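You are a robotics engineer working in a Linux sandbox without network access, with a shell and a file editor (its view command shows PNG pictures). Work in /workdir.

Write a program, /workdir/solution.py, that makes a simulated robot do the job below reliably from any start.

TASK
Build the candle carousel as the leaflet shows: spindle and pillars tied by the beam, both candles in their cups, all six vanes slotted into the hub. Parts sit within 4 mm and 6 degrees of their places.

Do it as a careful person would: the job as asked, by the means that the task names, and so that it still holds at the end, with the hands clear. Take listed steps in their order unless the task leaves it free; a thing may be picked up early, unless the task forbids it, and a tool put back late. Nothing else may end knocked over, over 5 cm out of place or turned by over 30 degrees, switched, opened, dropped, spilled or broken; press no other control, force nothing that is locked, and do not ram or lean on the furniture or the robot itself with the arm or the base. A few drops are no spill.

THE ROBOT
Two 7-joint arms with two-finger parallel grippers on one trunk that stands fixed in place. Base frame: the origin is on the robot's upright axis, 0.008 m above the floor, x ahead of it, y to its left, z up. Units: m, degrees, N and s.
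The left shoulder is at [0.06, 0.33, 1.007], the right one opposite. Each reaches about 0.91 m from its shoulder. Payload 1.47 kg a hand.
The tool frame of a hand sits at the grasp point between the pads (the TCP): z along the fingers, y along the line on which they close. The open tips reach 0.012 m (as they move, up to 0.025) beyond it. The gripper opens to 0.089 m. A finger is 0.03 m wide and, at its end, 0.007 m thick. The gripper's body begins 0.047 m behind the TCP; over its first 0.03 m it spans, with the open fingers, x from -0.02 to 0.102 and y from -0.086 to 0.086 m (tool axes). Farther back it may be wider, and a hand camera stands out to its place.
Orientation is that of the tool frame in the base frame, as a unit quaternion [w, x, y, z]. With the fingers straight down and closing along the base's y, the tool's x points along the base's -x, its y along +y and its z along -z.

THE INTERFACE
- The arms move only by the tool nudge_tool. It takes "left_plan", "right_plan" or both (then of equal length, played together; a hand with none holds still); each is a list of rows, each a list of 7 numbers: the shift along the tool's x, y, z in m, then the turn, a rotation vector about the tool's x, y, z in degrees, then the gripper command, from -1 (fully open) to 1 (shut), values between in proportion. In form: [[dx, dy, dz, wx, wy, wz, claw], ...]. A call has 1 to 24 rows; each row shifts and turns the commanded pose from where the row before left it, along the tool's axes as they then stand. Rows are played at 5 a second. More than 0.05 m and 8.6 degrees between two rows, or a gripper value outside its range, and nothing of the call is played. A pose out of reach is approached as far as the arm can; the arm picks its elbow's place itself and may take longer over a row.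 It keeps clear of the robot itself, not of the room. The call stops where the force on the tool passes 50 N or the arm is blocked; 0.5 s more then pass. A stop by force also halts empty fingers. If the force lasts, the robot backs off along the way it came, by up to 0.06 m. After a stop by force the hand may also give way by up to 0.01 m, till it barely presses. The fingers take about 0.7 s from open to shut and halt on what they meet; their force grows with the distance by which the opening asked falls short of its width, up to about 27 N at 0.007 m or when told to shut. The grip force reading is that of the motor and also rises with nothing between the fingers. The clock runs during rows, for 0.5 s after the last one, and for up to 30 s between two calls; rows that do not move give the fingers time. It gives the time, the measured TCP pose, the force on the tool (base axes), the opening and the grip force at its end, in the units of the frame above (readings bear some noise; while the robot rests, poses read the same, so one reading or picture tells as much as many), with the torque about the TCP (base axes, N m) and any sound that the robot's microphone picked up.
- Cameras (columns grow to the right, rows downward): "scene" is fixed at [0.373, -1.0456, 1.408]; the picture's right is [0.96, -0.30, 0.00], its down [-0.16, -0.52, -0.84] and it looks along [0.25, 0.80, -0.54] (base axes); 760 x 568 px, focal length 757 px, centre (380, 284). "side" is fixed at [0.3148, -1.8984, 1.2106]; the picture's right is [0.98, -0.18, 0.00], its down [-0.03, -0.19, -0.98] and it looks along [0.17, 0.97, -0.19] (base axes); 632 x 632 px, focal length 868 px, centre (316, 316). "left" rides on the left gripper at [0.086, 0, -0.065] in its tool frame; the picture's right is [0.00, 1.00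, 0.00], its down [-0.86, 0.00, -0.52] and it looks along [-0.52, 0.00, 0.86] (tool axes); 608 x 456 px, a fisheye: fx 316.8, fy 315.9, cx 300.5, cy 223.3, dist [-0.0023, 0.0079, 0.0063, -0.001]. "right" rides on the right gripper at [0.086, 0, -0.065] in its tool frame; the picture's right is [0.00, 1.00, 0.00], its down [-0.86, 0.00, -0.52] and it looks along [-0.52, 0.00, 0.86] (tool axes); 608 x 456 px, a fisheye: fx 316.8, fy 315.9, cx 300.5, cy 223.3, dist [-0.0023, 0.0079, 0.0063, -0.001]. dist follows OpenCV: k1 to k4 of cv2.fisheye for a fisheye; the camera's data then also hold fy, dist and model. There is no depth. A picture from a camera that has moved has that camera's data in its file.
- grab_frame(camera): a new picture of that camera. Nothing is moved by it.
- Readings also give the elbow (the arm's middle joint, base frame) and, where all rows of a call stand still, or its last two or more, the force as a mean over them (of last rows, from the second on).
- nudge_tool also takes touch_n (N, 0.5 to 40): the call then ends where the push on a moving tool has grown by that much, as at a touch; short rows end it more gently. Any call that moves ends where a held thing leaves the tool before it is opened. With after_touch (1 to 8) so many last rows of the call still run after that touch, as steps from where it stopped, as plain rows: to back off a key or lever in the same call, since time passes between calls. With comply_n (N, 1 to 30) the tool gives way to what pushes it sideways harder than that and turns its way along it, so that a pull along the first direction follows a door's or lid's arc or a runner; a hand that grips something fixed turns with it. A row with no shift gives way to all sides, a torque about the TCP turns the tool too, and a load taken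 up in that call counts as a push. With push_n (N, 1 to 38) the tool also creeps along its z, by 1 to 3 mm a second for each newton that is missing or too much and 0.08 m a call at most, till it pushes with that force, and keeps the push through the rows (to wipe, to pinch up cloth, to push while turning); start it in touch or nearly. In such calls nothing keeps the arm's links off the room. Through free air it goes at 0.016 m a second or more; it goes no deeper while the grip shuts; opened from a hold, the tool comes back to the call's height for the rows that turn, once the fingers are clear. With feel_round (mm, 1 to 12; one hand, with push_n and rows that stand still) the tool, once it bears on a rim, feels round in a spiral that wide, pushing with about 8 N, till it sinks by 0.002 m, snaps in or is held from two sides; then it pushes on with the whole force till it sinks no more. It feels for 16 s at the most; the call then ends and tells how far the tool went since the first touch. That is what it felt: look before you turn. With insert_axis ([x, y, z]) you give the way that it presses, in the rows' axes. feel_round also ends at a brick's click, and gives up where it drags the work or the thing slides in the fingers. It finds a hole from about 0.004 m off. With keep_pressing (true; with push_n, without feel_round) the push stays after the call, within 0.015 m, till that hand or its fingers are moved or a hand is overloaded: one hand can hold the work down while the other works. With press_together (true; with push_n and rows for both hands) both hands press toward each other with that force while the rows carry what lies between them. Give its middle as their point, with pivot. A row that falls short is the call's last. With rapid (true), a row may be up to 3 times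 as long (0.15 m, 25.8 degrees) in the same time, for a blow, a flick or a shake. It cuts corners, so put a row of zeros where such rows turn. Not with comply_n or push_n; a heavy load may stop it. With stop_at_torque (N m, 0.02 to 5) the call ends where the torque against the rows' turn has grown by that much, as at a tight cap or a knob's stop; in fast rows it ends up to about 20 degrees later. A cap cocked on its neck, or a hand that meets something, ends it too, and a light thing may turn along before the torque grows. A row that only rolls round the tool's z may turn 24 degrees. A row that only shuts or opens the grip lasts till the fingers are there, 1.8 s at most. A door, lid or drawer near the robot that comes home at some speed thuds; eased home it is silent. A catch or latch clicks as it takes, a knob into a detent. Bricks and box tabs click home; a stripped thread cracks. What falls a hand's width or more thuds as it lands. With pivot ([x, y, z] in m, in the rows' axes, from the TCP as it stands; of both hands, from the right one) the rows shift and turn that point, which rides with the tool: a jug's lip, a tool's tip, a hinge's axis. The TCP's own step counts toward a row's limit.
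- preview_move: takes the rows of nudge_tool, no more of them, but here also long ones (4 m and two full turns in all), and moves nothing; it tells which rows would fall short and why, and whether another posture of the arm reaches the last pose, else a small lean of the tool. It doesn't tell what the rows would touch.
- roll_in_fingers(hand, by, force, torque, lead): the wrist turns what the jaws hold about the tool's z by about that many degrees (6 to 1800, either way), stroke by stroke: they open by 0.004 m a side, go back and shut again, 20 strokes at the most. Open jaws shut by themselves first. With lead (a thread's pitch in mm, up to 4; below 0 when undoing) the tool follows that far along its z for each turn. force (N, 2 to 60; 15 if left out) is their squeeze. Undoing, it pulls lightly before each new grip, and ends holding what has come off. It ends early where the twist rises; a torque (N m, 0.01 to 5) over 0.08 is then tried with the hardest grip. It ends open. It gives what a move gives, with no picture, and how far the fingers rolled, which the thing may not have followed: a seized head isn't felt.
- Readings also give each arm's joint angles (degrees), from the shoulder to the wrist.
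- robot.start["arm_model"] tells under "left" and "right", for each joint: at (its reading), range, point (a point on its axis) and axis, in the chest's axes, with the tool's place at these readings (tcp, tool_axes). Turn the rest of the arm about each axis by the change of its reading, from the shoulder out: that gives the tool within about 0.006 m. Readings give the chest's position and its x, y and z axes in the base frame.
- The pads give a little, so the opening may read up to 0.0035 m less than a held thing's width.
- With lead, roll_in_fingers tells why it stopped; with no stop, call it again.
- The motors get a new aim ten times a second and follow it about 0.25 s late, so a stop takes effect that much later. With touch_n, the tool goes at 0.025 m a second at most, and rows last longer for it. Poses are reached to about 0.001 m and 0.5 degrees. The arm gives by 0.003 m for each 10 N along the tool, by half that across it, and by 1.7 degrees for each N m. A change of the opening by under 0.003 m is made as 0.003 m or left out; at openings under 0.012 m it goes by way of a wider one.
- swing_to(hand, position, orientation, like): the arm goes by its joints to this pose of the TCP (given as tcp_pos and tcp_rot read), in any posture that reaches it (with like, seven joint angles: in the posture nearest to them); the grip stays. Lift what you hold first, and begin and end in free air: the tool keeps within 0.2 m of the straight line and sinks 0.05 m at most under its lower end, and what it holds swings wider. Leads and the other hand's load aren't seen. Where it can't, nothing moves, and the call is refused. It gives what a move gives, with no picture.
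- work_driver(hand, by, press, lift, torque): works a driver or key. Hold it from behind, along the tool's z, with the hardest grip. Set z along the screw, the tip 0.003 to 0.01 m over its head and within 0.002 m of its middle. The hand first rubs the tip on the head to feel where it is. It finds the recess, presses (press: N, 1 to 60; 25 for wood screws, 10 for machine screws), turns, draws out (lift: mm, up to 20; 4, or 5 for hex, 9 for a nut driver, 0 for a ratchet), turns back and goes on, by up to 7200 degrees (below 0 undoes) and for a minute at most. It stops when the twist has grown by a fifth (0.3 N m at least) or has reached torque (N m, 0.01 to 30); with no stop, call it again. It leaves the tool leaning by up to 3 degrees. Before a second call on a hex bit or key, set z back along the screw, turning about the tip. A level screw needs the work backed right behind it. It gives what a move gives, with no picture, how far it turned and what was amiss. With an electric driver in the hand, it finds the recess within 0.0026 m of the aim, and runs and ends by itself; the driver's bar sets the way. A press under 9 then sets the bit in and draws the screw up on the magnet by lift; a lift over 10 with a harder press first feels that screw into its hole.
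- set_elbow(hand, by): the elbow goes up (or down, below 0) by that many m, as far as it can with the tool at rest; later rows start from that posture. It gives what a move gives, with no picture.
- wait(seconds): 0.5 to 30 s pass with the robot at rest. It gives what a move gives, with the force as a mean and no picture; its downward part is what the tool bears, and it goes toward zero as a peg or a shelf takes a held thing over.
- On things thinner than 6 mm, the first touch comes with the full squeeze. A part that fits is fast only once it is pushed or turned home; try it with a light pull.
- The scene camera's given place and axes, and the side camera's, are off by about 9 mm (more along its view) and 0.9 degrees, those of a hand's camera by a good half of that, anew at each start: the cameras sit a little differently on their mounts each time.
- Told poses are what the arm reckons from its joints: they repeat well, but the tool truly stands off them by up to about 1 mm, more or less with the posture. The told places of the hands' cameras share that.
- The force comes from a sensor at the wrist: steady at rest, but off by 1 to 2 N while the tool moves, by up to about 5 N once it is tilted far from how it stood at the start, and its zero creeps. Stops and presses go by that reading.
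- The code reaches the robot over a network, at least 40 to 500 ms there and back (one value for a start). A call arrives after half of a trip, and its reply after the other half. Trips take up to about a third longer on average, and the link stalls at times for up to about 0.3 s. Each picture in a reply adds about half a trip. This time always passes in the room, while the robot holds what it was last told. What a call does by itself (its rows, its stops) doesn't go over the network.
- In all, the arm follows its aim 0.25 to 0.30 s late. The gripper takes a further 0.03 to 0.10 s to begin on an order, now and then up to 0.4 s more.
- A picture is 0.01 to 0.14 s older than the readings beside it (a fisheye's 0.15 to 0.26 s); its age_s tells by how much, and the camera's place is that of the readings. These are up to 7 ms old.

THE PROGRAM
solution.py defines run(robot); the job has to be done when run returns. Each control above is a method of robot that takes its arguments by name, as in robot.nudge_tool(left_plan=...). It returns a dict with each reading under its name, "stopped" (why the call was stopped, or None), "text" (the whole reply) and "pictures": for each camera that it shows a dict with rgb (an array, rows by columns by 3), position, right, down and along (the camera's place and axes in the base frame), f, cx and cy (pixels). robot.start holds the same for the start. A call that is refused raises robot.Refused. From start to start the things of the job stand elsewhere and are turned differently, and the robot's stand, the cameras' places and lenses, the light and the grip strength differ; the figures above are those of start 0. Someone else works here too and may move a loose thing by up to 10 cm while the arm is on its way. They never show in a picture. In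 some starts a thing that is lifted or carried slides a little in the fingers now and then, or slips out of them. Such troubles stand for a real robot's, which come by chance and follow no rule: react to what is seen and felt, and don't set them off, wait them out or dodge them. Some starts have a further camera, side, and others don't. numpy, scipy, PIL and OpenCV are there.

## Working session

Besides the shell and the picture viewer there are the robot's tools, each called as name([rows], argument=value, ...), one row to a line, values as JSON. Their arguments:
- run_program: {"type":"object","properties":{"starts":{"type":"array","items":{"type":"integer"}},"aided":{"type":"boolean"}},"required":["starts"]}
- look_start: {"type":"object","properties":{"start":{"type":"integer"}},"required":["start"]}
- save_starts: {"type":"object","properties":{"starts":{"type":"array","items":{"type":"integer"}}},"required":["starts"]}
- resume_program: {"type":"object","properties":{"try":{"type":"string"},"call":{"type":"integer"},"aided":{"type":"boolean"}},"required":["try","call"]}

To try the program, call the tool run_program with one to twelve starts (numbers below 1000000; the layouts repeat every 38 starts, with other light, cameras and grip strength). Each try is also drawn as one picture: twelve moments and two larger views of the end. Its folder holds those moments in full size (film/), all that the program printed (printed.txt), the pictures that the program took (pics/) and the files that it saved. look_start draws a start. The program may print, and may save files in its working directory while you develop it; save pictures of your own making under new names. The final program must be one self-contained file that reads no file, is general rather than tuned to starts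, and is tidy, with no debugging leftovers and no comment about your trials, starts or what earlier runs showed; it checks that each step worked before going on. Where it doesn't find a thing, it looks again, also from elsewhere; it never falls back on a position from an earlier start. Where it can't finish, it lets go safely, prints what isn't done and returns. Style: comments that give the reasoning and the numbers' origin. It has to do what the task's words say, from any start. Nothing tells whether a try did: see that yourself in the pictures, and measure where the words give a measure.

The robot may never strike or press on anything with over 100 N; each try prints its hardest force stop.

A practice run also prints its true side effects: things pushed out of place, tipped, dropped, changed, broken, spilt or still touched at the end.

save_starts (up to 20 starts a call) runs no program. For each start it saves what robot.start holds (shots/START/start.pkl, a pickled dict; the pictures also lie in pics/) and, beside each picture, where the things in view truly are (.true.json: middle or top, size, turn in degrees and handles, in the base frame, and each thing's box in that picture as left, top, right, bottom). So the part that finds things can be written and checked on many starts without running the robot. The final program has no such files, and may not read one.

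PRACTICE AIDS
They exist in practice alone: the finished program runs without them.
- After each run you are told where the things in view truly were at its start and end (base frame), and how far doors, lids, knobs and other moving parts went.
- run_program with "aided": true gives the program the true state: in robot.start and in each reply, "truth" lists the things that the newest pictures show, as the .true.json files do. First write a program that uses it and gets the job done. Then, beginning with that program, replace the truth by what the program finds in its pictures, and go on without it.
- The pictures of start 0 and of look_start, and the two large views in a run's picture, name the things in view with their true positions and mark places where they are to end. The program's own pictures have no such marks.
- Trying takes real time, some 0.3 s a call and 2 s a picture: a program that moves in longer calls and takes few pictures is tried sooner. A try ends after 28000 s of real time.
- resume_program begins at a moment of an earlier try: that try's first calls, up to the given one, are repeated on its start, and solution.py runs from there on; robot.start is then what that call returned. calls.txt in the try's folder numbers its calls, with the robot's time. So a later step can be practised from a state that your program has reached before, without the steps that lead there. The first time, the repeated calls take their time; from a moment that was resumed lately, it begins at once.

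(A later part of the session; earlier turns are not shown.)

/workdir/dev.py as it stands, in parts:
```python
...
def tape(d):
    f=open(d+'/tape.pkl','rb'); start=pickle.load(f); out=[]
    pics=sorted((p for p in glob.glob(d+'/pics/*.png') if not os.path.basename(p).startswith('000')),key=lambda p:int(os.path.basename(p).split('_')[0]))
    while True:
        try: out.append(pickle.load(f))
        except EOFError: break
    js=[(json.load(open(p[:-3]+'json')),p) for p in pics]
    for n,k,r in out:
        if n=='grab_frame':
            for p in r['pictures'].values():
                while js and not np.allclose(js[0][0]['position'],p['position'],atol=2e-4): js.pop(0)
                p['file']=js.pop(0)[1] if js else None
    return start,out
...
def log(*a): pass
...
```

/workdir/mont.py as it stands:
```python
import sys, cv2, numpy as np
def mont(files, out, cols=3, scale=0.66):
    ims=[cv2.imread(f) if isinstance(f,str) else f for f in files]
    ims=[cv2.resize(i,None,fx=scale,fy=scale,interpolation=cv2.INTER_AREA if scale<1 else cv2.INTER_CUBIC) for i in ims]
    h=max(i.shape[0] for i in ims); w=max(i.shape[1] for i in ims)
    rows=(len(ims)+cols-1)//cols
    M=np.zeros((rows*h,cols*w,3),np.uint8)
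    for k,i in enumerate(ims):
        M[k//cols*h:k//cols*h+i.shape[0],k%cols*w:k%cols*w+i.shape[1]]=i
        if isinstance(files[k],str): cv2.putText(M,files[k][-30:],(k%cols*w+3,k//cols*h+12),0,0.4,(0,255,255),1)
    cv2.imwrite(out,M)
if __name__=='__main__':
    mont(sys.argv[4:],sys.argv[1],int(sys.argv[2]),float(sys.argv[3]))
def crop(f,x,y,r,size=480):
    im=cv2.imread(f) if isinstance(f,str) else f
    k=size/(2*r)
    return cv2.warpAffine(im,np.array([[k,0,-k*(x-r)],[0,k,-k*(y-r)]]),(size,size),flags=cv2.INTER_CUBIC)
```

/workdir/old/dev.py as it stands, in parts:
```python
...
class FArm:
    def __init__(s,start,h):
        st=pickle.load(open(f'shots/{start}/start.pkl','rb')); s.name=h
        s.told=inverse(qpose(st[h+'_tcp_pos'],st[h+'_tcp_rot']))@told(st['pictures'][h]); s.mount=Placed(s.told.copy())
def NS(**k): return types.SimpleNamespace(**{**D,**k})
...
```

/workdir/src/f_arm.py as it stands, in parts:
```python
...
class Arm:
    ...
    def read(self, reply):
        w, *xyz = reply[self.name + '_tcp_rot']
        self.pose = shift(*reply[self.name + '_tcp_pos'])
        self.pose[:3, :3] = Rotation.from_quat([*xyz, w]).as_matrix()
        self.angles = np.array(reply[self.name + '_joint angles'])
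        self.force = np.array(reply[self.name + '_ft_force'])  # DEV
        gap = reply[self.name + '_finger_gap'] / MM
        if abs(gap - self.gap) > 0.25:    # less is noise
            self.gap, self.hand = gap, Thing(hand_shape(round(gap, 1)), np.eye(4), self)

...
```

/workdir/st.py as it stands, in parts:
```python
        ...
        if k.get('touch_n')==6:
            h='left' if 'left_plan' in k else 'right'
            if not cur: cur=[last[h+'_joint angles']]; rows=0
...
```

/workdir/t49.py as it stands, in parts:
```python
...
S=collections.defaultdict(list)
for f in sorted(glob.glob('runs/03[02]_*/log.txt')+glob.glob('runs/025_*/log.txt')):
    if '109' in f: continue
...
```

View /workdir/m.jpg

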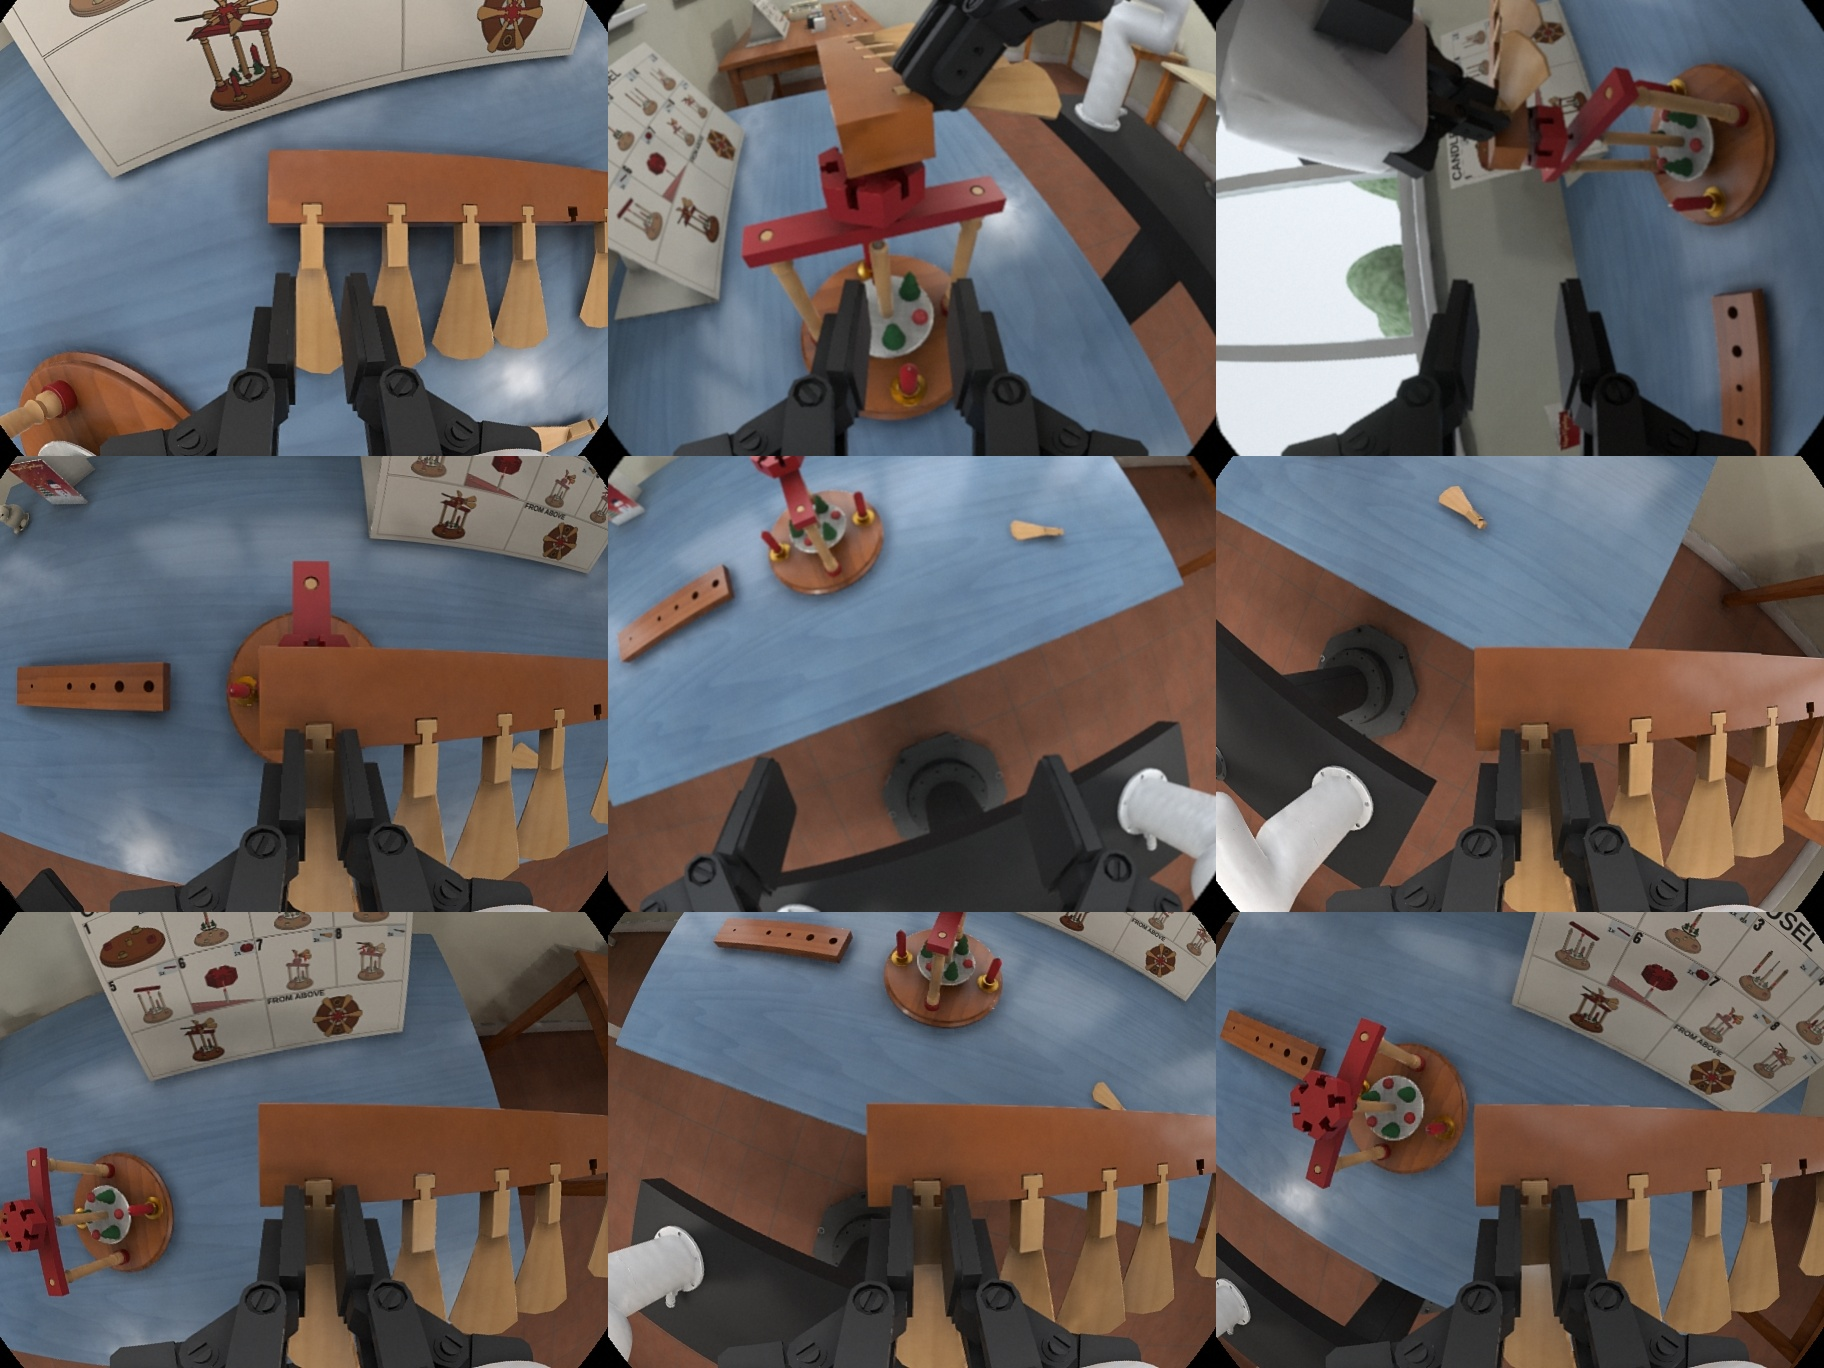

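```bash
cd /workdir && cat > t50.py <<'E'
from dev import *
D=[]
for d in sorted(glob.glob('runs/03[027]_*')):
    f=open(d+'/tape.pkl','rb'); pickle.load(f); C=[]
    while True:
        try: C.append(pickle.load(f))
        except EOFError: break
    for l in open(d+'/log.txt'):
        if '] gap ' in l:
            n=int(l[1:].split()[0])-1; h='left' if 'left_plan' in C[n][1] else 'right'
            w=[c for c in C[:n] if c[0]=='wait'][-1][2]; a=C[n+1][2]; g=C[n][2]
            if abs(a[h+'_tcp_pos'][2]-g[h+'_tcp_pos'][2]-.045)<.004:
                D.append([g[h+'_finger_gap']*1e3,*np.subtract(a[h+'_ft_force'],w[h+'_ft_force']),*np.subtract(a[h+'_torque'],w[h+'_torque']),*np.subtract(g[h+'_ft_force'],w[h+'_ft_force'])])
D=np.array(D)
for g in np.unique(D[:,0].round()):
    s=D[D[:,0].round()==g]; print(g,len(s),'mean',s[:,1:].mean(0),'\n   sd',s[:,1:].std(0),'fz range',s[:,3].min(),s[:,3].max())
E
python t50.py
cat > solution.py <<'E'
def run(robot):
    show=lambda n,r: print(n,r['right_tcp_pos'],r['right_ft_force'],r['right_torque'])
    show('start',robot.start)
    for s in (0.5,0.5,1.0): show(s,robot.wait(seconds=s))
    robot.grab_frame(camera='right')
    import numpy as np
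    from scipy.spatial.transform import Rotation
    w,*v=robot.start['right_tcp_rot']; down=-Rotation.from_quat([*v,w]).as_matrix()[2]
    show('down',robot.nudge_tool(right_plan=[[*(down*0.002),0,0,0,1]]*22,touch_n=2.5))
    show('open',robot.nudge_tool(right_plan=[[0,0,0,0,0,0,0.6]]))
    for s in (0.5,0.5): show(s,robot.wait(seconds=s))
    robot.grab_frame(camera='right')
E
```

```text
12.0 207 mean [-0.03 -0.01 -0.15 -0.   -0.01 -0.   -0.08  0.02  0.37] 
   sd [0.23 0.22 0.23 0.02 0.03 0.02 0.3  0.33 0.67] fz range -1.2 0.4
13.0 36 mean [-0.   -0.03 -0.73  0.    0.   -0.   -0.02 -0.04  0.18] 
   sd [0.2  0.15 0.32 0.02 0.03 0.02 0.26 0.19 0.4 ] fz range -1.3 0.20000000000000007
14.0 140 mean [-0.01 -0.   -0.22 -0.   -0.01 -0.01 -0.02 -0.01  0.14] 
   sd [0.23 0.19 0.22 0.03 0.03 0.02 0.23 0.25 0.32] fz range -0.8 0.4
16.0 2 mean [-0.15 -0.15 -0.3   0.01 -0.01  0.01  0.05  0.05  0.75] 
   sd [0.35 0.05 0.1  0.   0.05 0.01 0.05 0.05 0.55] fz range -0.4 -0.2
17.0 9 mean [-0.06 -0.02 -0.23 -0.   -0.   -0.01 -0.08  0.03  0.04] 
   sd [0.18 0.17 0.09 0.03 0.02 0.01 0.29 0.15 0.18] fz range -0.4 -0.09999999999999998
24.0 37 mean [-0.08  0.02 -0.49 -0.   -0.01 -0.01 -0.09 -0.06  0.52] 
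   sd [0.19 0.2  0.22 0.03 0.03 0.01 0.28 0.32 0.79] fz range -0.9 0.0
52.0 34 mean [-0.06 -0.05 -0.36  0.   -0.01  0.   -0.03  0.02  0.03] 
   sd [0.17 0.18 0.24 0.03 0.03 0.01 0.19 0.18 0.19] fz range -0.8999999999999999 0.19999999999999996
```

resume_program(try="038_start138", call=346)

```text
start 138: the program ran to its end; ended at 655 s after 9 calls; force stops 0; side effects: none; picture: runs/039_start138/film.png
truly, at the start (base frame, m): carousel base middle [0.682, 0.046, 0.762], turned -178.0 degrees; carousel spindle middle [0.782, 0.402, 0.843], turned -137.0 degrees; carousel pillar middle [0.678, 0.376, 0.836], turned 2.0 degrees; carousel candle middle [0.68, 0.286, 0.784], turned 2.0 degrees; carousel pillar middle [0.679, 0.331, 0.836], turned 2.0 degrees; carousel candle middle [0.681, 0.241, 0.784], turned 2.0 degrees; carousel beam middle [0.514, 0.404, 0.749], turned -45.0 degrees; carousel hub middle [0.498, -0.137, 0.754], turned -49.0 degrees; carousel vane middle [0.778, -0.142, 0.761], turned 163.0 degrees; carousel vane middle [0.764, -0.186, 0.761], turned 163.0 degrees; carousel vane middle [0.751, -0.229, 0.761], turned 163.0 degrees; carousel vane middle [0.737, -0.273, 0.761], turned 163.0 degrees; carousel vane middle [0.582, -0.294, 0.75], turned 72.0 degrees; carousel vane middle [0.71, -0.361, 0.761], turned 163.0 degrees
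truly, at the end (base frame, m): carousel base middle [0.682, 0.045, 0.762], turned -179.0 degrees; carousel spindle middle [0.682, 0.045, 0.863], turned -151.0 degrees; carousel pillar middle [0.75, 0.047, 0.847], turned 3.0 degrees; carousel candle middle [0.68, 0.116, 0.799], turned -26.0 degrees; carousel pillar middle [0.614, 0.044, 0.847], turned -27.0 degrees; carousel candle middle [0.684, -0.026, 0.799], turned 63.0 degrees; carousel beam middle [0.682, 0.045, 0.923], turned 1.0 degrees; carousel hub middle [0.682, 0.045, 0.958], turned 61.0 degrees; carousel vane middle [0.78, -0.147, 0.76], turned 168.0 degrees; carousel vane middle [0.769, -0.186, 0.761], turned 162.0 degrees; carousel vane middle [0.755, -0.23, 0.761], turned 162.0 degrees; carousel vane middle [0.741, -0.274, 0.761], turned 162.0 degrees; carousel vane middle [0.582, -0.294, 0.75], turned 72.0 degrees; carousel vane middle [0.713, -0.362, 0.761], turned 162.0 degrees; vane rail middle [0.802, -0.27, 0.756], turned 162.0 degrees; candle carousel leaflet middle [0.987, -0.242, 0.876], turned -89.0 degrees
start [0.7964, -0.1485, 0.8316] [-0.3, -1.3, -3.3] [0.36, -0.13, 0.12]
0.5 [0.7964, -0.1485, 0.8312] [-0.4, -1.1, -3.4] [0.34, -0.15, 0.11]
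0.5 [0.7964, -0.1485, 0.8313] [-0.5, -1.1, -3.3] [0.34, -0.15, 0.1]
1.0 [0.7964, -0.1485, 0.8313] [-0.5, -1.3, -3.3] [0.36, -0.16, 0.13]
down [0.7967, -0.1484, 0.7987] [-0.5, -1.3, -0.4] [0.11, -0.12, 0.12]
open [0.7966, -0.1484, 0.7987] [-0.4, -1.3, -0.9] [0.13, -0.11, 0.12]
0.5 [0.7966, -0.1484, 0.7987] [-0.5, -1.4, -0.7] [0.14, -0.11, 0.13]
0.5 [0.7966, -0.1484, 0.7987] [-0.6, -1.3, -0.8] [0.12, -0.13, 0.12]
```

```bash
cd /workdir && ls && cat final.sh build.sh && wc -l src/* && cat src/j_job.py
```

```text
__pycache__
build.sh
dev.py
e1.py
ed.py
ex10.py
ex11.py
ex5.py
ex6.py
ex7.py
ex8.py
ex9.py
final.sh
fum.py
hd.py
lg.sh
lint.py
m.jpg
mont.py
o1.txt
o2.txt
old
one.py
pics
pk.py
pk2.py
q6.py
rp.py
runs
shots
sl.py
sn.py
solution.py
src
st.py
start0
t10.py
t11.py
t12.py
t13.py
t14.py
t15.py
t16.py
t17.py
t18.py
t19.py
t20.py
t21.py
t22.py
t30.py
t31.py
t32.py
t33.py
t34.py
t35.py
t36.py
t37.py
t38.py
t39.py
t40.py
t41.py
t42.py
t43.py
t44.py
t45.py
t46.py
t47.py
t48.py
t49.py
t5.py
t50.py
t6.py
t7.py
t8.py
t9.py
tap.py
tp.py
truth.py
v
#!/bin/sh
cd /workdir && cat src/*.py | grep -v '# DEV$' > solution.py && python -m py_compile solution.py && python lint.py
#!/bin/sh
cd /workdir; cat src/*.py "$@" > solution.py
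   106 src/a_geom.py
   160 src/b_shape.py
   343 src/c_parts.py
   292 src/d_vision.py
   165 src/e_search.py
   225 src/f_arm.py
   224 src/g_cell.py
   309 src/h_scene.py
   141 src/i_plan.py
   451 src/j_job.py
  2416 total


# ======================================================================================
# The job
# ======================================================================================

def ring(radius, z, x=0):
    return [(x * X + radius * heading(angle) + z * Z) * MM for angle in range(0, 360, 90)]


# A joint is made by lowering a part through depth (mm), onto what is named. sights are the
# points around it, in the part's frame, that a camera has to see.
Joint = collections.namedtuple('Joint', 'onto depth sights')
JOINTS = {
    SPINDLE: [Joint('bearing', 18, ring(7, 4))],
    PILLAR: [Joint('socket', 13, ring(9, 4))],
    CANDLE: [Joint('cup', 13.5, ring(11, 4))],
    BEAM: [Joint('needle', 12, ring(8, -6)),
           Joint('pegs', PEG, ring(13, -4, -SOCKET_SPAN) + ring(13, -4, SOCKET_SPAN))],
    HUB: [Joint('needle', HUB_HOLE, ring(8, -6))],
    VANE: [Joint('slot', 2 * VANE_HALF, ring(11, -2, -5))],
}
HOVER = 8        # mm above a joint's mouth at which the part is looked at
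TOUCH = 2.5      # N: above the noise of a moving tool, and too little to shift a part in the fingers
PATIENCE = 8     # tries after which a step is given up


def grip_doubt(part):
    """Flat pads leave a part free to slide and to swivel between them, and no more."""
    return doubt((2.5, 0.3, 2.5), (0.4, 3, 0.4), inverse(part.pose))


class Job(Planner):
    def __init__(self, robot):
        super().__init__(robot)
        self.errands = {}    # the posture that an arm is working toward

    # ---- taking and leaving ----

    def approach(self, part, arm, grasp, stop):
        """Put the open fingers round a part, after a last look at it from close by."""
        part.pose = part.pose @ inverse(part.place) @ stop.pose
        self.errands = {arm: stop.angles}
        self.clear_away(self.other(arm))
        arm.set_gap(grasp.gap)
        self.travel(arm, stop.pose @ grasp.pose @ shift(z=-STAND_OFF), stop.angles)
        views = self.look(arm)
        if part.bearer:
            self.measure(views)
            share, _ = agreement(views, part.bearer, self.things)
        else:
            share, _ = refine(views, part, self.things, level_doubt(part, (2, 2, 0.2), (0.02, 0.02, 1.5)), 16)
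        log('pre-grasp', part.shape.name, round(share, 2), mmdeg(inverse(stop.pose) @ part.place))  # DEV
        snap(views, [part], self.things)  # DEV
        if share < SURE * (0.6 if part.bearer else 1) or apart(stop.pose, part.place)[0] > 10 * MM:
            raise Mishap(f'the {part.shape.name} is not where it was')
        goal = part.place @ grasp.pose @ inverse(arm.error.pose)
        near, nearer = goal @ raised(-35), goal @ raised(-4)
        if arm.play(arm.line(near, 5) + arm.line(nearer, 5, near) + arm.line(goal, 1.5, nearer), touch_n=4):
            # Round a lying part, the lower finger may reach the table a little early.
            if apart(goal, arm.pose)[0] > 5 * MM:
                raise Mishap(f'the fingers met something on their way to the {part.shape.name}')

    def take_hold(self, part, arm, grasp, stop):
        self.approach(part, arm, grasp, stop)
        arm.set_gap(0)
        log('gap', arm.gap, arm.force)  # DEV
        if not grasp.width - 3.5 < arm.gap < grasp.width + 1.5:
            gap = arm.gap
            arm.set_gap(max(grasp.gap, gap + 6))
            raise Mishap(f'the fingers shut to {gap:.1f} mm on the {part.shape.name}')

    def pick(self, carry):
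        part, arm, grasp = carry.part, carry.arm, carry.grasp
        self.take_hold(part, arm, grasp, carry.start)
        part.pose, part.holder = inverse(grasp.pose), arm
        arm.load, arm.grasp, arm.astray, start = part, grasp, False, arm.aim
        try:
            fumble(self, arm)  # DEV
            arm.move(lifted(start, 45 * MM), 5)
        except Mishap:
            # What is still in the fingers goes back down where it came from.
            if arm.load:
                arm.glide(start, 1.5, touch_n=TOUCH)
                self.let_go(arm)
            raise

    def let_go(self, arm, bearer=None):
        part, arm.load = arm.load, None
        part.pose = inverse(bearer.place) @ part.place if bearer else part.place
        part.holder, part.bearer = None, bearer
        arm.set_gap(arm.grasp.gap)
        self.back_off(arm)

    @staticmethod
    def back_off(arm):
        arm.play([arm.aim @ raised(-back) for back in (3, 7, 13, 22, 36, 55)])

    def clear_away(self, arm):
        """Park an arm, and before it the other one if that bars its way."""
        if not self.route(arm, arm.perch, arm.parked):
            self.park(self.other(arm))
        self.park(arm)

    def set_down(self, carry):
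        """Lower the held part till it touches, and let go of it."""
        arm, goal = carry.arm, carry.end.pose @ inverse(carry.part.pose)
        self.errands = {arm: carry.end.angles}
        self.travel(arm, lifted(goal, (90 if arm.astray else 30) * MM), carry.end.angles)
        arm.glide(lifted(goal, -20 * MM), 1.4, touch_n=TOUCH)
        log('put down', (arm.pose - goal)[:3, 3] * 1e3)  # DEV
        self.let_go(arm)

    def lay_over(self, carry):
        self.set_down(carry)
        part = carry.part
        part.pose = carry.end.pose
        spread = level_doubt(part, (3, 3, 0.2), (0.02, 0.02, 4))
        if refine(self.look(carry.arm), part, self.things, spread, 30)[0] < SURE:
            raise Mishap(f'the {part.shape.name} did not stay as it was put down')

    # ---- making a joint ----

    def target(self, carry, joint):
        """The part's pose with the joint made, going by the latest fit."""
        pose = self.bearer_for(carry.part.shape).place @ carry.way
        if joint.onto == 'needle':
            pose[:3, 3] = apply(self.seated(SPINDLE)[0].place, SPINDLE_LENGTH * MM * Z) - joint.depth * MM * Z
        if joint.onto == 'pegs':
            a, b = (apply(pillar.place, PILLAR_LENGTH * MM * Z) for pillar in self.seated(PILLAR))
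            pose = frame((a + b) / 2 - joint.depth * MM * Z, Z, (b - a) * np.sign((b - a) @ pose[:3, 0]))
        return pose

    def watch(self, carry, joint):
        """Views of a joint: two from the free hand, square to each other, and the holder's own."""
        arm, watcher = carry.arm, self.other(carry.arm)
        watcher.set_gap(min(watcher.asked_gap, 30))
        target = self.target(carry, joint)
        points = np.vstack([apply(pose, joint.sights) for pose in (carry.part.place, target @ raised(joint.depth))])
        covers = [(thing.shape, thing.place) for thing in (*self.things, arm.hand)]
        # The watcher also keeps clear of where the holder goes next.
        goal = target @ inverse(carry.part.pose)
        rivals = [arm.angles, *arm.solve(np.array([goal, goal @ shift(z=-STAND_OFF)]), arm.angles)[0]]
        views = []

        def dislike(sights):
            taken = [unit((view.camera[:3, 3] - points.mean(0))[:2]) for view in views]
            return steepness(sights) + sum(6 * (unit(sights[:, :2]) @ old) ** 4 for old in taken)

        for _ in range(2):
            pose, angles = self.vantage(watcher, points, dislike, covers, rivals)
            if pose is None:
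                break
            log('watch', ((pose @ watcher.mount.pose)[:3, 3] - points.mean(0)) * 1e3, angles.round())  # DEV
            if apart(pose, watcher.pose)[0] > 1 * MM:
                self.travel(watcher, pose, angles)
            views += self.look(watcher)
        return views + self.look(arm)

    def lower(self, arm, target, joint):
        """Lower the held part toward target till it touches; returns how many mm it is short."""
        def station(height):
            # The hand turns only in steps of about 0.8 degrees, so its turn is taken as it is read.
            reach = (arm.load.place - arm.pose)[:3, 3]
            return shift(*apply(target, height * MM * Z) - reach - arm.aim[:3, 3]) @ arm.aim

        arm.move(station(joint.depth + HOVER - 1), 5)
        # A stop comes 0.25 s late, so the rows are short at the mouth and at the bottom.
        heights = np.r_[joint.depth + np.array([4, 2, 1, 0, -1, -2]),
                        np.linspace(joint.depth - 4, 2.5, int(joint.depth / 3.5)), np.arange(1.2, -4, -1.2)]
        arm.play([station(height) for height in heights], touch_n=TOUCH)
        short = (arm.pose - station(0))[:3, 3] @ target[:3, 2] / MM
        log('peck', arm.load.shape.name, self.aside, 'left', round(short, 1), 'of', joint.depth, ((arm.pose - station(short))[:3, 3] @ target[:3, :2]) * 1e3)  # DEV
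        return short

    def see_held(self, views, part):
        """Fit the held part and the carousel to the views; returns whether the part shows."""
        self.measure(views, part, grip_doubt(part))
        return agreement(views, part, self.things)[0] > SURE

    def find_held(self, views, part):
        """The same, and if the part doesn't show there, for one that has slid a long way."""
        before = part.pose
        if not self.see_held(views, part):
            part.pose = before
            for times, reach in ((5, 70), (2, 30)):
                Fit(views, {part: times ** 2 * grip_doubt(part)}, self.things).hunt(part, [part], reach)
            if not self.see_held(views, part):
                part.pose, part.holder.astray = before, True
                raise Mishap(f'the {part.shape.name} has shifted in the fingers')

    def glance(self, part):
        """Whether the held part shows about where it was in the fingers, from where the hands are.
        Two views are too few to trust a fit that says otherwise."""
        before = part.pose
        if self.see_held(self.look(*self.arms), part) and apart(before, part.pose)[0] < 2 * MM:
            return True
        part.pose = before
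        return False

    def is_made(self, carry, joint):
        """Whether the joint looks made; a part that gives way in the fingers only feels so."""
        def fits():
            off = inverse(self.target(carry, joint)) @ carry.part.place
            log('made?', mmdeg(off))  # DEV
            return max(length(off[:2, 3]), off[2, 3]) < 3 * MM and angle_between(off[:3, 2], Z) < 7

        if not (self.glance(carry.part) and fits()):
            self.find_held(self.watch(carry, joint), carry.part)
        return fits()

    def join(self, carry, joint):
        """Line the held part up by sight and lower it, till it goes in.

        The arm lands about 0.3 mm off its aim, which is all the play that a joint has, so it may
        take several tries. They spread out in a sunflower pattern, in case the views mislead,
        and more so along the pads, which is the way that the holder's own camera sees least well.
        """
        arm, part = carry.arm, carry.part
        near = False
        for tries in range(32):
            # The base stays put under a touch on the rim, but all that stands on it shifts a little.
            if not (near and tries % 4 and (part.shape in RODS or self.glance(part))):
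                self.find_held(self.watch(carry, joint), part)
            aside = np.array([0.26, 0.19, 0]) * MM * np.sqrt(tries) * heading(137.5 * tries)
            target = self.target(carry, joint) @ shift(*aside)
            self.aside = mmdeg(inverse(self.target(carry, joint)) @ target)[:2]  # DEV
            hover = target @ raised(joint.depth + HOVER) @ inverse(arm.error.pose @ part.pose)
            distance, angle = apart(hover, arm.pose)
            if self.clearances(arm, (target @ inverse(part.pose))[None], arm.angles[None], arm.gap).min() < -2 * MM:
                arm.astray = True
                raise Mishap(f'the {part.shape.name} has slid so that the fingers are in its way')
            log('correction', mmdeg(inverse(arm.pose @ part.pose) @ hover @ part.pose))  # DEV
            if angle > 0.8:
                arm.move(hover, 3)
            near = distance < 10 * MM and angle < 6
            if near and self.lower(arm, target, joint) < 2.5 and self.is_made(carry, joint):
                return
            arm.move(hover, 3)
        raise Mishap(f'the {part.shape.name} did not go onto the {joint.onto}')

    def seat(self, carry):
        arm, part = carry.arm, carry.part
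        self.errands = {arm: carry.end.angles}
        first = JOINTS[part.shape][0]
        hover = self.target(carry, first) @ raised(first.depth + HOVER) @ inverse(part.pose)
        self.travel(arm, lifted(hover, 30 * MM), carry.end.angles)
        if arm.glide(hover, 3, touch_n=TOUCH):
            arm.move(lifted(arm.aim, HOVER * MM), 3)
        for joint in JOINTS[part.shape]:
            self.join(carry, joint)
        self.let_go(arm, self.bearer_for(part.shape))
        self.confirm(self.look(*self.arms), part, SEAT_DOUBT / 2)
        if not part.bearer:
            raise Mishap(f'the {part.shape.name} does not seem to sit right')

    # ---- turning the hub ----

    def stroke_toward(self, angles):
        """The easiest stroke by one of angles, or else part of the way; or None."""
        return next(filter(None, (self.stroke(np.divide(angles, parts)) for parts in (1, 2, 3))), None)

    def turn_hub(self, stroke):
        """Turn the hub by a vane, which also brings a leaning frame upright."""
        if not stroke:
            raise Mishap('no hand can turn the hub')
        _, vane, arm, grasp, stop, angle = stroke
        log('TURN', arm.name, round(stroke[0], 2), grasp.pitch, round(angle))  # DEV
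        hub = self.seated(HUB)[0]
        before = bearing(hub.pose[:, 0])
        self.take_hold(vane, arm, grasp, stop)
        angle += wrap(before - bearing(hub.pose[:, 0]))
        seat = self.base.pose @ SEATS[HUB][0]
        upright = seat @ inverse(self.base.pose @ swayed(HUB, SEATS[HUB][0], self.sway))
        # The joints lag unevenly; at 2 degrees a row the tool keeps to the arc.
        arc = [self.about_spindle(part_way) @ upright for part_way in np.linspace(0, angle, 2 + int(abs(angle) / 2))]
        start, rows = arm.aim, arm.line(upright @ arm.aim, 1.5)
        for stretch in np.array_split(arc, 1 + len(arc) // 12):
            stopped, rows = arm.play(rows + list(stretch @ start), touch_n=6), []
            if stopped or arm.contorted():
                break
        log('turned', stopped, arm.force, self.sway * 1e3)  # DEV
        arm.set_gap(grasp.gap)
        self.back_off(arm)
        if stopped:
            raise Mishap(stopped)
        hub.pose = inverse(self.base.pose) @ stretch[-1] @ hub.place
        self.measure(self.look(arm))

    def askew(self):
        """The turn that brings two vanes over the beam, as the leaflet shows them from above."""
        return wrap(-bearing(self.seated(HUB)[0].pose[:, 0]), 60)

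    def offer_slot(self):
        """The slots for the next vane, with the hub turned till one of them is easy to reach.

        The first three vanes go into every other slot, as in the leaflet; that keeps the hub level.
        """
        slots = self.free_seats(VANE)
        threes = [[slot for slot in SEATS[VANE][k::2] if any(slot is free for free in slots)] for k in (0, 1)]
        if 0 < len(threes[0]) != len(threes[1]) > 0:
            slots = min(threes, key=len)
        for _ in range(4):
            now = self.direct(self.at_hand(VANE), slots)
            anyhow = self.direct_anywhere()
            if not self.seated(VANE) or not anyhow or (now and now.cost < anyhow.cost + 0.8):
                break
            turns = [wrap(bearing(anyhow.way[:, 0]) - bearing(slot[:, 0])) for slot in slots]
            least = min(turns, key=abs)
            # Within 20 degrees of the best side a slot is as good as there.
            stroke = self.stroke_toward([angle - np.clip(angle / 2, -20, 20)
                                         for angle in turns if abs(angle) < abs(least) + 45])
            if not stroke:
                return self.free_seats(VANE)
            self.turn_hub(stroke)
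        return slots

    def direct_anywhere(self):
        """The easiest Carry of a vane if a free slot faced any way wanted."""
        things = self.things
        self.things = [thing for thing in things if thing not in self.seated(VANE)]
        carry = self.direct(self.at_hand(VANE), [spin @ SEATS[VANE][0] for spin in ROUND])
        self.things = things
        return carry

    # ---- the steps ----

    def at_hand(self, shape):
        """The loose parts to choose from; one that is held or lies on the base comes first."""
        parts = self.loose(shape)
        return ([part for part in parts if part.holder]
                or [part for part in parts if length((part.place - self.base.pose)[:2, 3]) < BASE.extent[0]] or parts)

    def add(self, shape):
        """Bring a part of that shape into its seat, or a carry nearer to it."""
        parts = self.at_hand(shape)
        if not parts:
            raise Mishap(f'no loose {shape.name} was found')
        if self.bears_more(shape):
            raise Mishap(f'the {shape.name} cannot be put in under what is built')
        for arm in self.arms:
            if arm.load and arm.load.shape is not shape:
                self.unload(arm)
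        if shape is VANE:
            ways = self.offer_slot()
        else:
            # The far seat first, while nothing stands in front of it.
            seat = max(self.free_seats(shape), key=lambda pose: (self.base.pose @ pose)[0, 3])
            ways = [seat @ spin for spin in SPINS[shape]]
        carry = self.direct(parts, ways)
        if not carry or carry.cost > 2 * DETOUR:
            anywhere = [spin @ SEATS[VANE][0] for spin in ROUND] if shape is VANE else ways
            detour = next(filter(None, (self.indirect(part, anywhere) for part in parts)), None)
            if not carry or (detour and detour.cost + DETOUR < carry.cost):
                carry = detour
        # If no chain of carries is in sight, the part may lie better once it is put down anew.
        carry = carry or next(filter(None, map(self.indirect, parts)), None)
        if not carry:
            raise Mishap(f'no hand can take the {shape.name} where it lies')
        log('PLAN', shape.name, carry.arm.name, round(carry.cost, 2), carry.grasp.pitch, carry.start.angles.round(), carry.way is not None, carry.end.angles.round())  # DEV
        if carry.part.holder:
            self.clear_away(self.other(carry.arm))
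        else:
            self.pick(carry)
        if carry.way is None:
            self.lay_over(carry)
        else:
            self.seat(carry)

    def withdraw(self):
        """Take both hands up out of the work and park them."""
        self.things = [thing for thing in self.things if not thing.holder or thing.holder.load is thing]
        for arm in self.arms:
            if arm.load:
                arm.glide(lifted(arm.aim, 30 * MM), 5)
            elif self.clearances(arm, arm.pose[None], arm.angles[None], arm.gap).min() < 15 * MM:
                self.back_off(arm)
        for arm in sorted(self.arms, key=lambda arm: bool(arm.load)):
            if arm.load and arm.astray:
                self.unload(arm)
            self.clear_away(arm)

    def unload(self, arm):
        carry = self.indirect(arm.load)
        if not carry:
            raise Mishap(f'there is no place to put the {arm.load.shape.name} down')
        self.set_down(carry)

    def undone(self):
        """What is still to do, in order: for each step its name, and what does it or part of it."""
        steps = [(f'{shape.name} {number + 1} of {len(seats)}', functools.partial(self.add, shape))
                 for shape, seats in SEATS.items() for number in range(len(self.seated(shape)), len(seats))]
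        if self.seated(VANE) and self.sway.any():
            steps.insert(0, ('setting the frame upright', lambda: self.turn_hub(self.stroke([0]))))
        if self.seated(VANE) and abs(self.askew()) > 2.5:
            steps.append(('turning two vanes over the beam', lambda: self.turn_hub(self.stroke_toward([self.askew()]))))
        return steps

    def look_over(self):
        self.withdraw()
        self.survey()

    def attempt(self, name, step):
        """Whether a step ran to its end. If it didn't, the postures that it led to are shunned."""
        self.errands = {}
        try:
            step()
        except (Mishap, self.robot.Refused, ValueError) as mishap:    # the last from a fit that degenerates
            log('MISHAP', name, mishap)  # DEV
            print(f'{name}: {mishap}')
            for arm, posture in self.errands.items():
                self.setbacks[arm].append(posture)
            return False
        return True

    def build(self):
        """Work through the steps. After a mishap, and before ending, all is looked over anew."""
        for arm in self.arms:
            arm.glide(lifted(arm.pose, max(arm.shoulder[2] + 0.1 - arm.pose[2, 3], 0)), 40)
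        tries, lost = collections.Counter(), True
        while True:
            if lost or not self.undone():
                seen = any(self.attempt('looking', self.look_over) for _ in range(PATIENCE))
                if not seen or not self.undone():
                    return
            name, step = self.undone()[0]
            tries[name] += 1
            if tries[name] > PATIENCE:
                return
            lost = not self.attempt(name, step)
            for arm in self.arms:
                # After every third try, what is still held is put down to be taken anew.
                arm.astray |= tries[name] % 3 == 0

    def leave(self):
        """Put down what is still held, and take the hands away."""
        self.attempt('leaving', self.withdraw)
        for arm in self.arms:
            if arm.load:
                self.attempt('leaving', functools.partial(self.unload, arm))
                self.attempt('leaving', self.withdraw)


def run(robot):
    job = Job(robot)
    try:
        job.build()
    finally:
        job.leave()
        undone = [name for name, _ in job.undone()]
        print('Not done: ' + ', '.join(undone) + '.' if undone else 'The carousel is built.')
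```

```bash
cd /workdir && cat src/f_arm.py
```

```text
# ======================================================================================
# An arm: its joints, and the rows that move it
# ======================================================================================

class Mishap(Exception):
    """A step did not go as planned; the message says what was seen or felt."""


class Arm:
    OPEN = 88.9      # mm
    WRIST = 0.247    # m from the TCP back to the sixth joint

    def __init__(self, robot, name):
        self.robot, self.name = robot, name
        start = robot.start
        model = start['arm_model'][name]
        chest = frame(start['chest position'], *np.array(start['chest axes'])[[2, 0]])
        self.model_angles, self.limits = np.array(model['at']), np.array(model['range'])
        self.points, self.axes = apply(chest, model['point']), unit(rotate(chest, model['axis']))
        self.model_tool = chest @ frame(model['tcp'], *np.array(model['tool_axes'])[[2, 0]])
        self.shoulder = self.points[0]
        self.side = np.sign(self.shoulder[1])
        self.gap, self.hand, self.load, self.grasp = np.inf, None, None, None
        self.astray = False    # whether the load hangs in the fingers in a way that isn't known
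        self.read(start)
        self.aim, self.asked_gap = self.pose, self.OPEN
        self.told_mount = inverse(self.pose) @ told_camera(start['pictures'][name])
        self.mount, self.error = Placed(self.told_mount), Placed(np.eye(4))
        self.cast = None    # its camera's colour cast, once that has seen the table
        # The arm parks high on its own side, out of the other's way.
        self.perch = shift(*self.shoulder + [0.33, 0.06 * self.side, 0.14]) @ turn(Y, -20) @ DOWN
        self.parked = self.postures(self.perch[None])[0][0]

    def read(self, reply):
        w, *xyz = reply[self.name + '_tcp_rot']
        self.pose = shift(*reply[self.name + '_tcp_pos'])
        self.pose[:3, :3] = Rotation.from_quat([*xyz, w]).as_matrix()
        self.angles = np.array(reply[self.name + '_joint angles'])
        self.force = np.array(reply[self.name + '_ft_force'])  # DEV
        gap = reply[self.name + '_finger_gap'] / MM
        if abs(gap - self.gap) > 0.25:    # less is noise
            self.gap, self.hand = gap, Thing(hand_shape(round(gap, 1)), np.eye(4), self)

    def check_grip(self):
        """A part that slides may be caught again by a thinner piece: a needle, a peg or a blade."""
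        part = self.load
        if part and self.gap < 1:
            self.load = None
            raise Mishap(f'the {part.shape.name} slipped out of the {self.name} hand')
        if part and self.gap < self.grasp.width - 4.5 and not self.astray:
            self.astray = True
            raise Mishap(f'the {part.shape.name} slid far in the {self.name} hand')

    # ---- joints ----

    def forward(self, angles):
        """For rows of joint angles: the tool's poses, and each joint's point and axis."""
        poses = np.tile(np.eye(4), (len(angles), 1, 1))
        points, axes = np.empty((2, len(angles), 7, 3))
        turns = np.radians(angles - self.model_angles)[:, :, None, None]
        for j, (point, axis) in enumerate(zip(self.points, self.axes)):
            rotation = poses[:, :3, :3]
            points[:, j], axes[:, j] = rotation @ point + poses[:, :3, 3], rotation @ axis
            cross = np.array([[0, -axis[2], axis[1]], [axis[2], 0, -axis[0]], [-axis[1], axis[0], 0]])
            rotation = rotation @ (np.eye(3) + np.sin(turns[:, j]) * cross
                                   + (1 - np.cos(turns[:, j])) * (cross @ cross))
            poses[:, :3, :3], poses[:, :3, 3] = rotation, points[:, j] - rotation @ point
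        return poses @ self.model_tool, points, axes

    def solve(self, poses, near, rounds=16):
        """Joint angles for poses by damped least squares, and by how much (m) each falls short."""
        angles = np.broadcast_to(near, (len(poses), 7))
        lever = 0.2    # m that a radian counts for
        for left in range(rounds, 0, -1):
            tools, points, axes = self.forward(angles)
            turned = Rotation.from_matrix(poses[:, :3, :3] @ tools[:, :3, :3].transpose(0, 2, 1))
            miss = np.c_[poses[:, :3, 3] - tools[:, :3, 3], lever * turned.as_rotvec()]
            moves = np.concatenate([np.cross(axes, tools[:, None, :3, 3] - points), lever * axes], 2)
            # What freedom is left keeps the elbow up.
            ease = -np.radians(angles) * [0, 0, 0.2 * (left > 3), 0, 0, 0, 0]
            wanted = miss - np.einsum('nj,njk->nk', ease, moves)
            normal = moves.transpose(0, 2, 1) @ moves + 1e-4 * np.eye(6)
            step = np.degrees(ease + (moves @ np.linalg.solve(normal, wanted[..., None]))[..., 0])
            step /= np.maximum(np.abs(step).max(1, keepdims=True) / 25, 1)
            angles = np.clip(angles + step, self.limits[:, 0] + 4, self.limits[:, 1] - 4)
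        return angles, length(miss)

    def first_guess(self, poses, bend):
        """Postures near poses, with the elbow up and the wrist bent one way (1) or the other (-1)."""
        angles = np.tile([0.0, 5, 0, 115, 0, 50 * bend, 0], (len(poses), 1))
        wrists = poses[:, :3, 3] - self.WRIST * poses[:, :3, 2]

        def swivel(joint, now, wanted):
            axis = axes[:, joint]
            now, wanted = np.cross(axis, now), np.cross(axis, wanted)
            sine, cosine = (np.cross(now, wanted) * axis).sum(1), (now * wanted).sum(1)
            angles[:, joint] = wrap(angles[:, joint] + np.degrees(np.arctan2(sine, cosine)))

        _, points, axes = self.forward(angles)
        swivel(0, points[:, 4] - self.shoulder, wrists - self.shoulder)
        bends = np.linspace(178, 25, 20)
        spans = length(self.forward(np.outer(bends, np.eye(7)[3]))[1][:, 4] - self.shoulder)
        angles[:, 3] = np.interp(length(wrists - self.shoulder) - 0.04 * bend, spans, bends)
        _, points, axes = self.forward(angles)
        swivel(1, points[:, 4] - self.shoulder, wrists - self.shoulder)
        for joint, column in ((4, 2), (5, 2), (6, 0)):
            tools, _, axes = self.forward(angles)
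            swivel(joint, tools[:, :3, column], poses[:, :3, column])
        return angles

    def postures(self, poses, near=None):
        """The easiest posture for each pose, or the one near that given; and its strain, which
        is infinite out of reach."""
        guesses = ([self.first_guess(poses, bend) for bend in (1, -1)] if near is None
                   else [np.tile(near, (len(poses), 1))])
        angles, short = self.solve(np.vstack([poses] * len(guesses)), np.vstack(guesses))
        strain = np.where(short < 0.5 * MM, self.strain(angles), np.inf)
        best = strain.reshape(len(guesses), -1).argmin(0) * len(poses) + np.arange(len(poses))
        return angles[best], strain[best]

    def strain(self, angles):
        """How awkward postures are: near a joint's limit, stretched out, or with the wrist rolled."""
        room = np.minimum(angles - self.limits[:, 0], self.limits[:, 1] - angles)
        cramped = (ramp(room, np.array([40, 40, 40, 25, 50, 30, 50]), 0) ** 2).sum(1)
        return 3 * cramped + 3 * ramp(angles[:, 3], 60, 25) ** 2 + (angles[:, 4] / 160) ** 2 + (angles[:, 2] / 70) ** 2

    def contorted(self):
        """Rows that lead past a straight wrist make the elbow wander, or spin the wrist to its limit."""
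        return abs(self.angles[2]) > 35 or abs(self.angles[4]) > 140 or abs(self.angles[6]) > 150

    def link_balls(self, angles):
        """Balls (x, y, z, radius) along the upper arm and the forearm, for rows of joint angles."""
        _, points, axes = self.forward(angles)
        wrist, elbow = points[:, 4], points[:, 3]
        # The forearm runs along the fifth joint's axis, which passes beside the elbow.
        crook = wrist + axes[:, 4] * ((elbow - wrist) * axes[:, 4]).sum(1, keepdims=True)
        centres = np.concatenate([np.linspace(points[:, 0], elbow, 4, axis=1),
                                  np.linspace(crook, wrist, 7, axis=1)], 1)
        return np.concatenate([centres, np.full((*centres.shape[:2], 1), 0.075)], 2)

    # ---- moving ----

    def play(self, poses, gap=None, **options):
        """Lead the tool through poses, a row each. Returns why it stopped early, or None."""
        self.asked_gap = self.asked_gap if gap is None else min(gap, self.OPEN)
        claw = 1 - 2 * self.asked_gap / self.OPEN
        for first in range(0, len(poses), 24):
            rows, way = [], [self.aim]
            for pose in poses[first:first + 24]:
                # Rows are played to 0.1 mm; rounding them here keeps that from adding up.
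                step = untwist(inverse(self.aim) @ pose)
                move, spin = step[:3].round(4), np.degrees(step[3:]).round(2)
                rows.append(np.r_[move, spin, claw].tolist())
                way += self.line(self.aim @ twist(np.r_[move, np.radians(spin)]), 0.5)
                self.aim = way[-1]
            reply = self.robot.nudge_tool(**{self.name + '_plan': rows}, **options)
            self.read(reply)
            if reply['stopped']:
                # After a touch the rows go on from their own line, as far as the tool got.
                self.aim = min(way, key=lambda pose: length((pose - self.pose)[:3, 3]))
            distance, angle = apart(self.aim, self.pose)
            short = distance > 4 * MM or angle > 2
            if short:
                self.aim = self.pose
            self.check_grip()
            if reply['stopped'] or short:
                'as much as' in str(reply['stopped']) or log(self.name, 'STOP', reply['stopped'], round(distance * 1e3, 1), round(angle, 1))  # DEV
                return reply['stopped'] or 'the arm fell short'
        return None

    def line(self, goal, step, start=None):
        """Poses along the straight line to goal, at most step (mm, or degrees up to 8) apart."""
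        start = self.aim if start is None else start
        whole = untwist(inverse(start) @ goal)
        steps = max(length(whole[:3]) / (step * MM), np.degrees(length(whole[3:])) / min(8, step))
        count = max(1, int(np.ceil(steps - 0.01)))
        return [start @ twist(whole * (i + 1) / count) for i in range(count)]

    def glide(self, goal, step=20, **options):
        return self.play(self.line(goal, step), **options)

    def follow(self, poses):
        """Play rows that nothing should stop."""
        stopped = self.play(poses)
        if stopped:
            raise Mishap(stopped)

    def move(self, goal, step=20):
        self.follow(self.line(goal, step))

    def set_gap(self, gap):
        if abs(gap - self.asked_gap) > 0.5:
            self.play([self.aim], gap)

    def swing(self, posture, pose=None, halvings=4):
        """Go by the joints to posture, which puts the tool at pose.

        Where the joints' straight way would take the tool far off its own straight line, the
        robot picks another way, blind to the room. So such a swing is made in halves, as is one
        that the robot refuses; a short one that it refuses goes by rows.
        """
        way = self.forward(np.linspace(self.angles, posture, 9))[0]
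        pose = way[-1] if pose is None else pose
        bulges = length((way - np.linspace(way[0], way[-1], 9))[:, :3, 3]).max() > 40 * MM
        x, y, z, w = Rotation.from_matrix(pose[:3, :3]).as_quat().tolist()
        reply = None
        if not (bulges and halvings):
            with contextlib.suppress(self.robot.Refused):
                reply = self.robot.swing_to(hand=self.name, position=pose[:3, 3].tolist(),
                                            orientation=[w, x, y, z], like=posture.tolist())
        if reply is None:
            long = max(np.divide(apart(pose, self.pose), (0.04, 10))) > 1
            if halvings and (bulges or (long and np.abs(posture - self.angles).max() > 20)):
                self.swing((self.angles + posture) / 2, None, halvings - 1)
                self.swing(posture, pose, halvings - 1)
            else:
                self.move(pose)
            return
        self.read(reply)
        self.aim = pose if apart(pose, self.pose)[0] < 3 * MM else self.pose
        self.check_grip()
        if reply['stopped']:
            raise Mishap(reply['stopped'])
```

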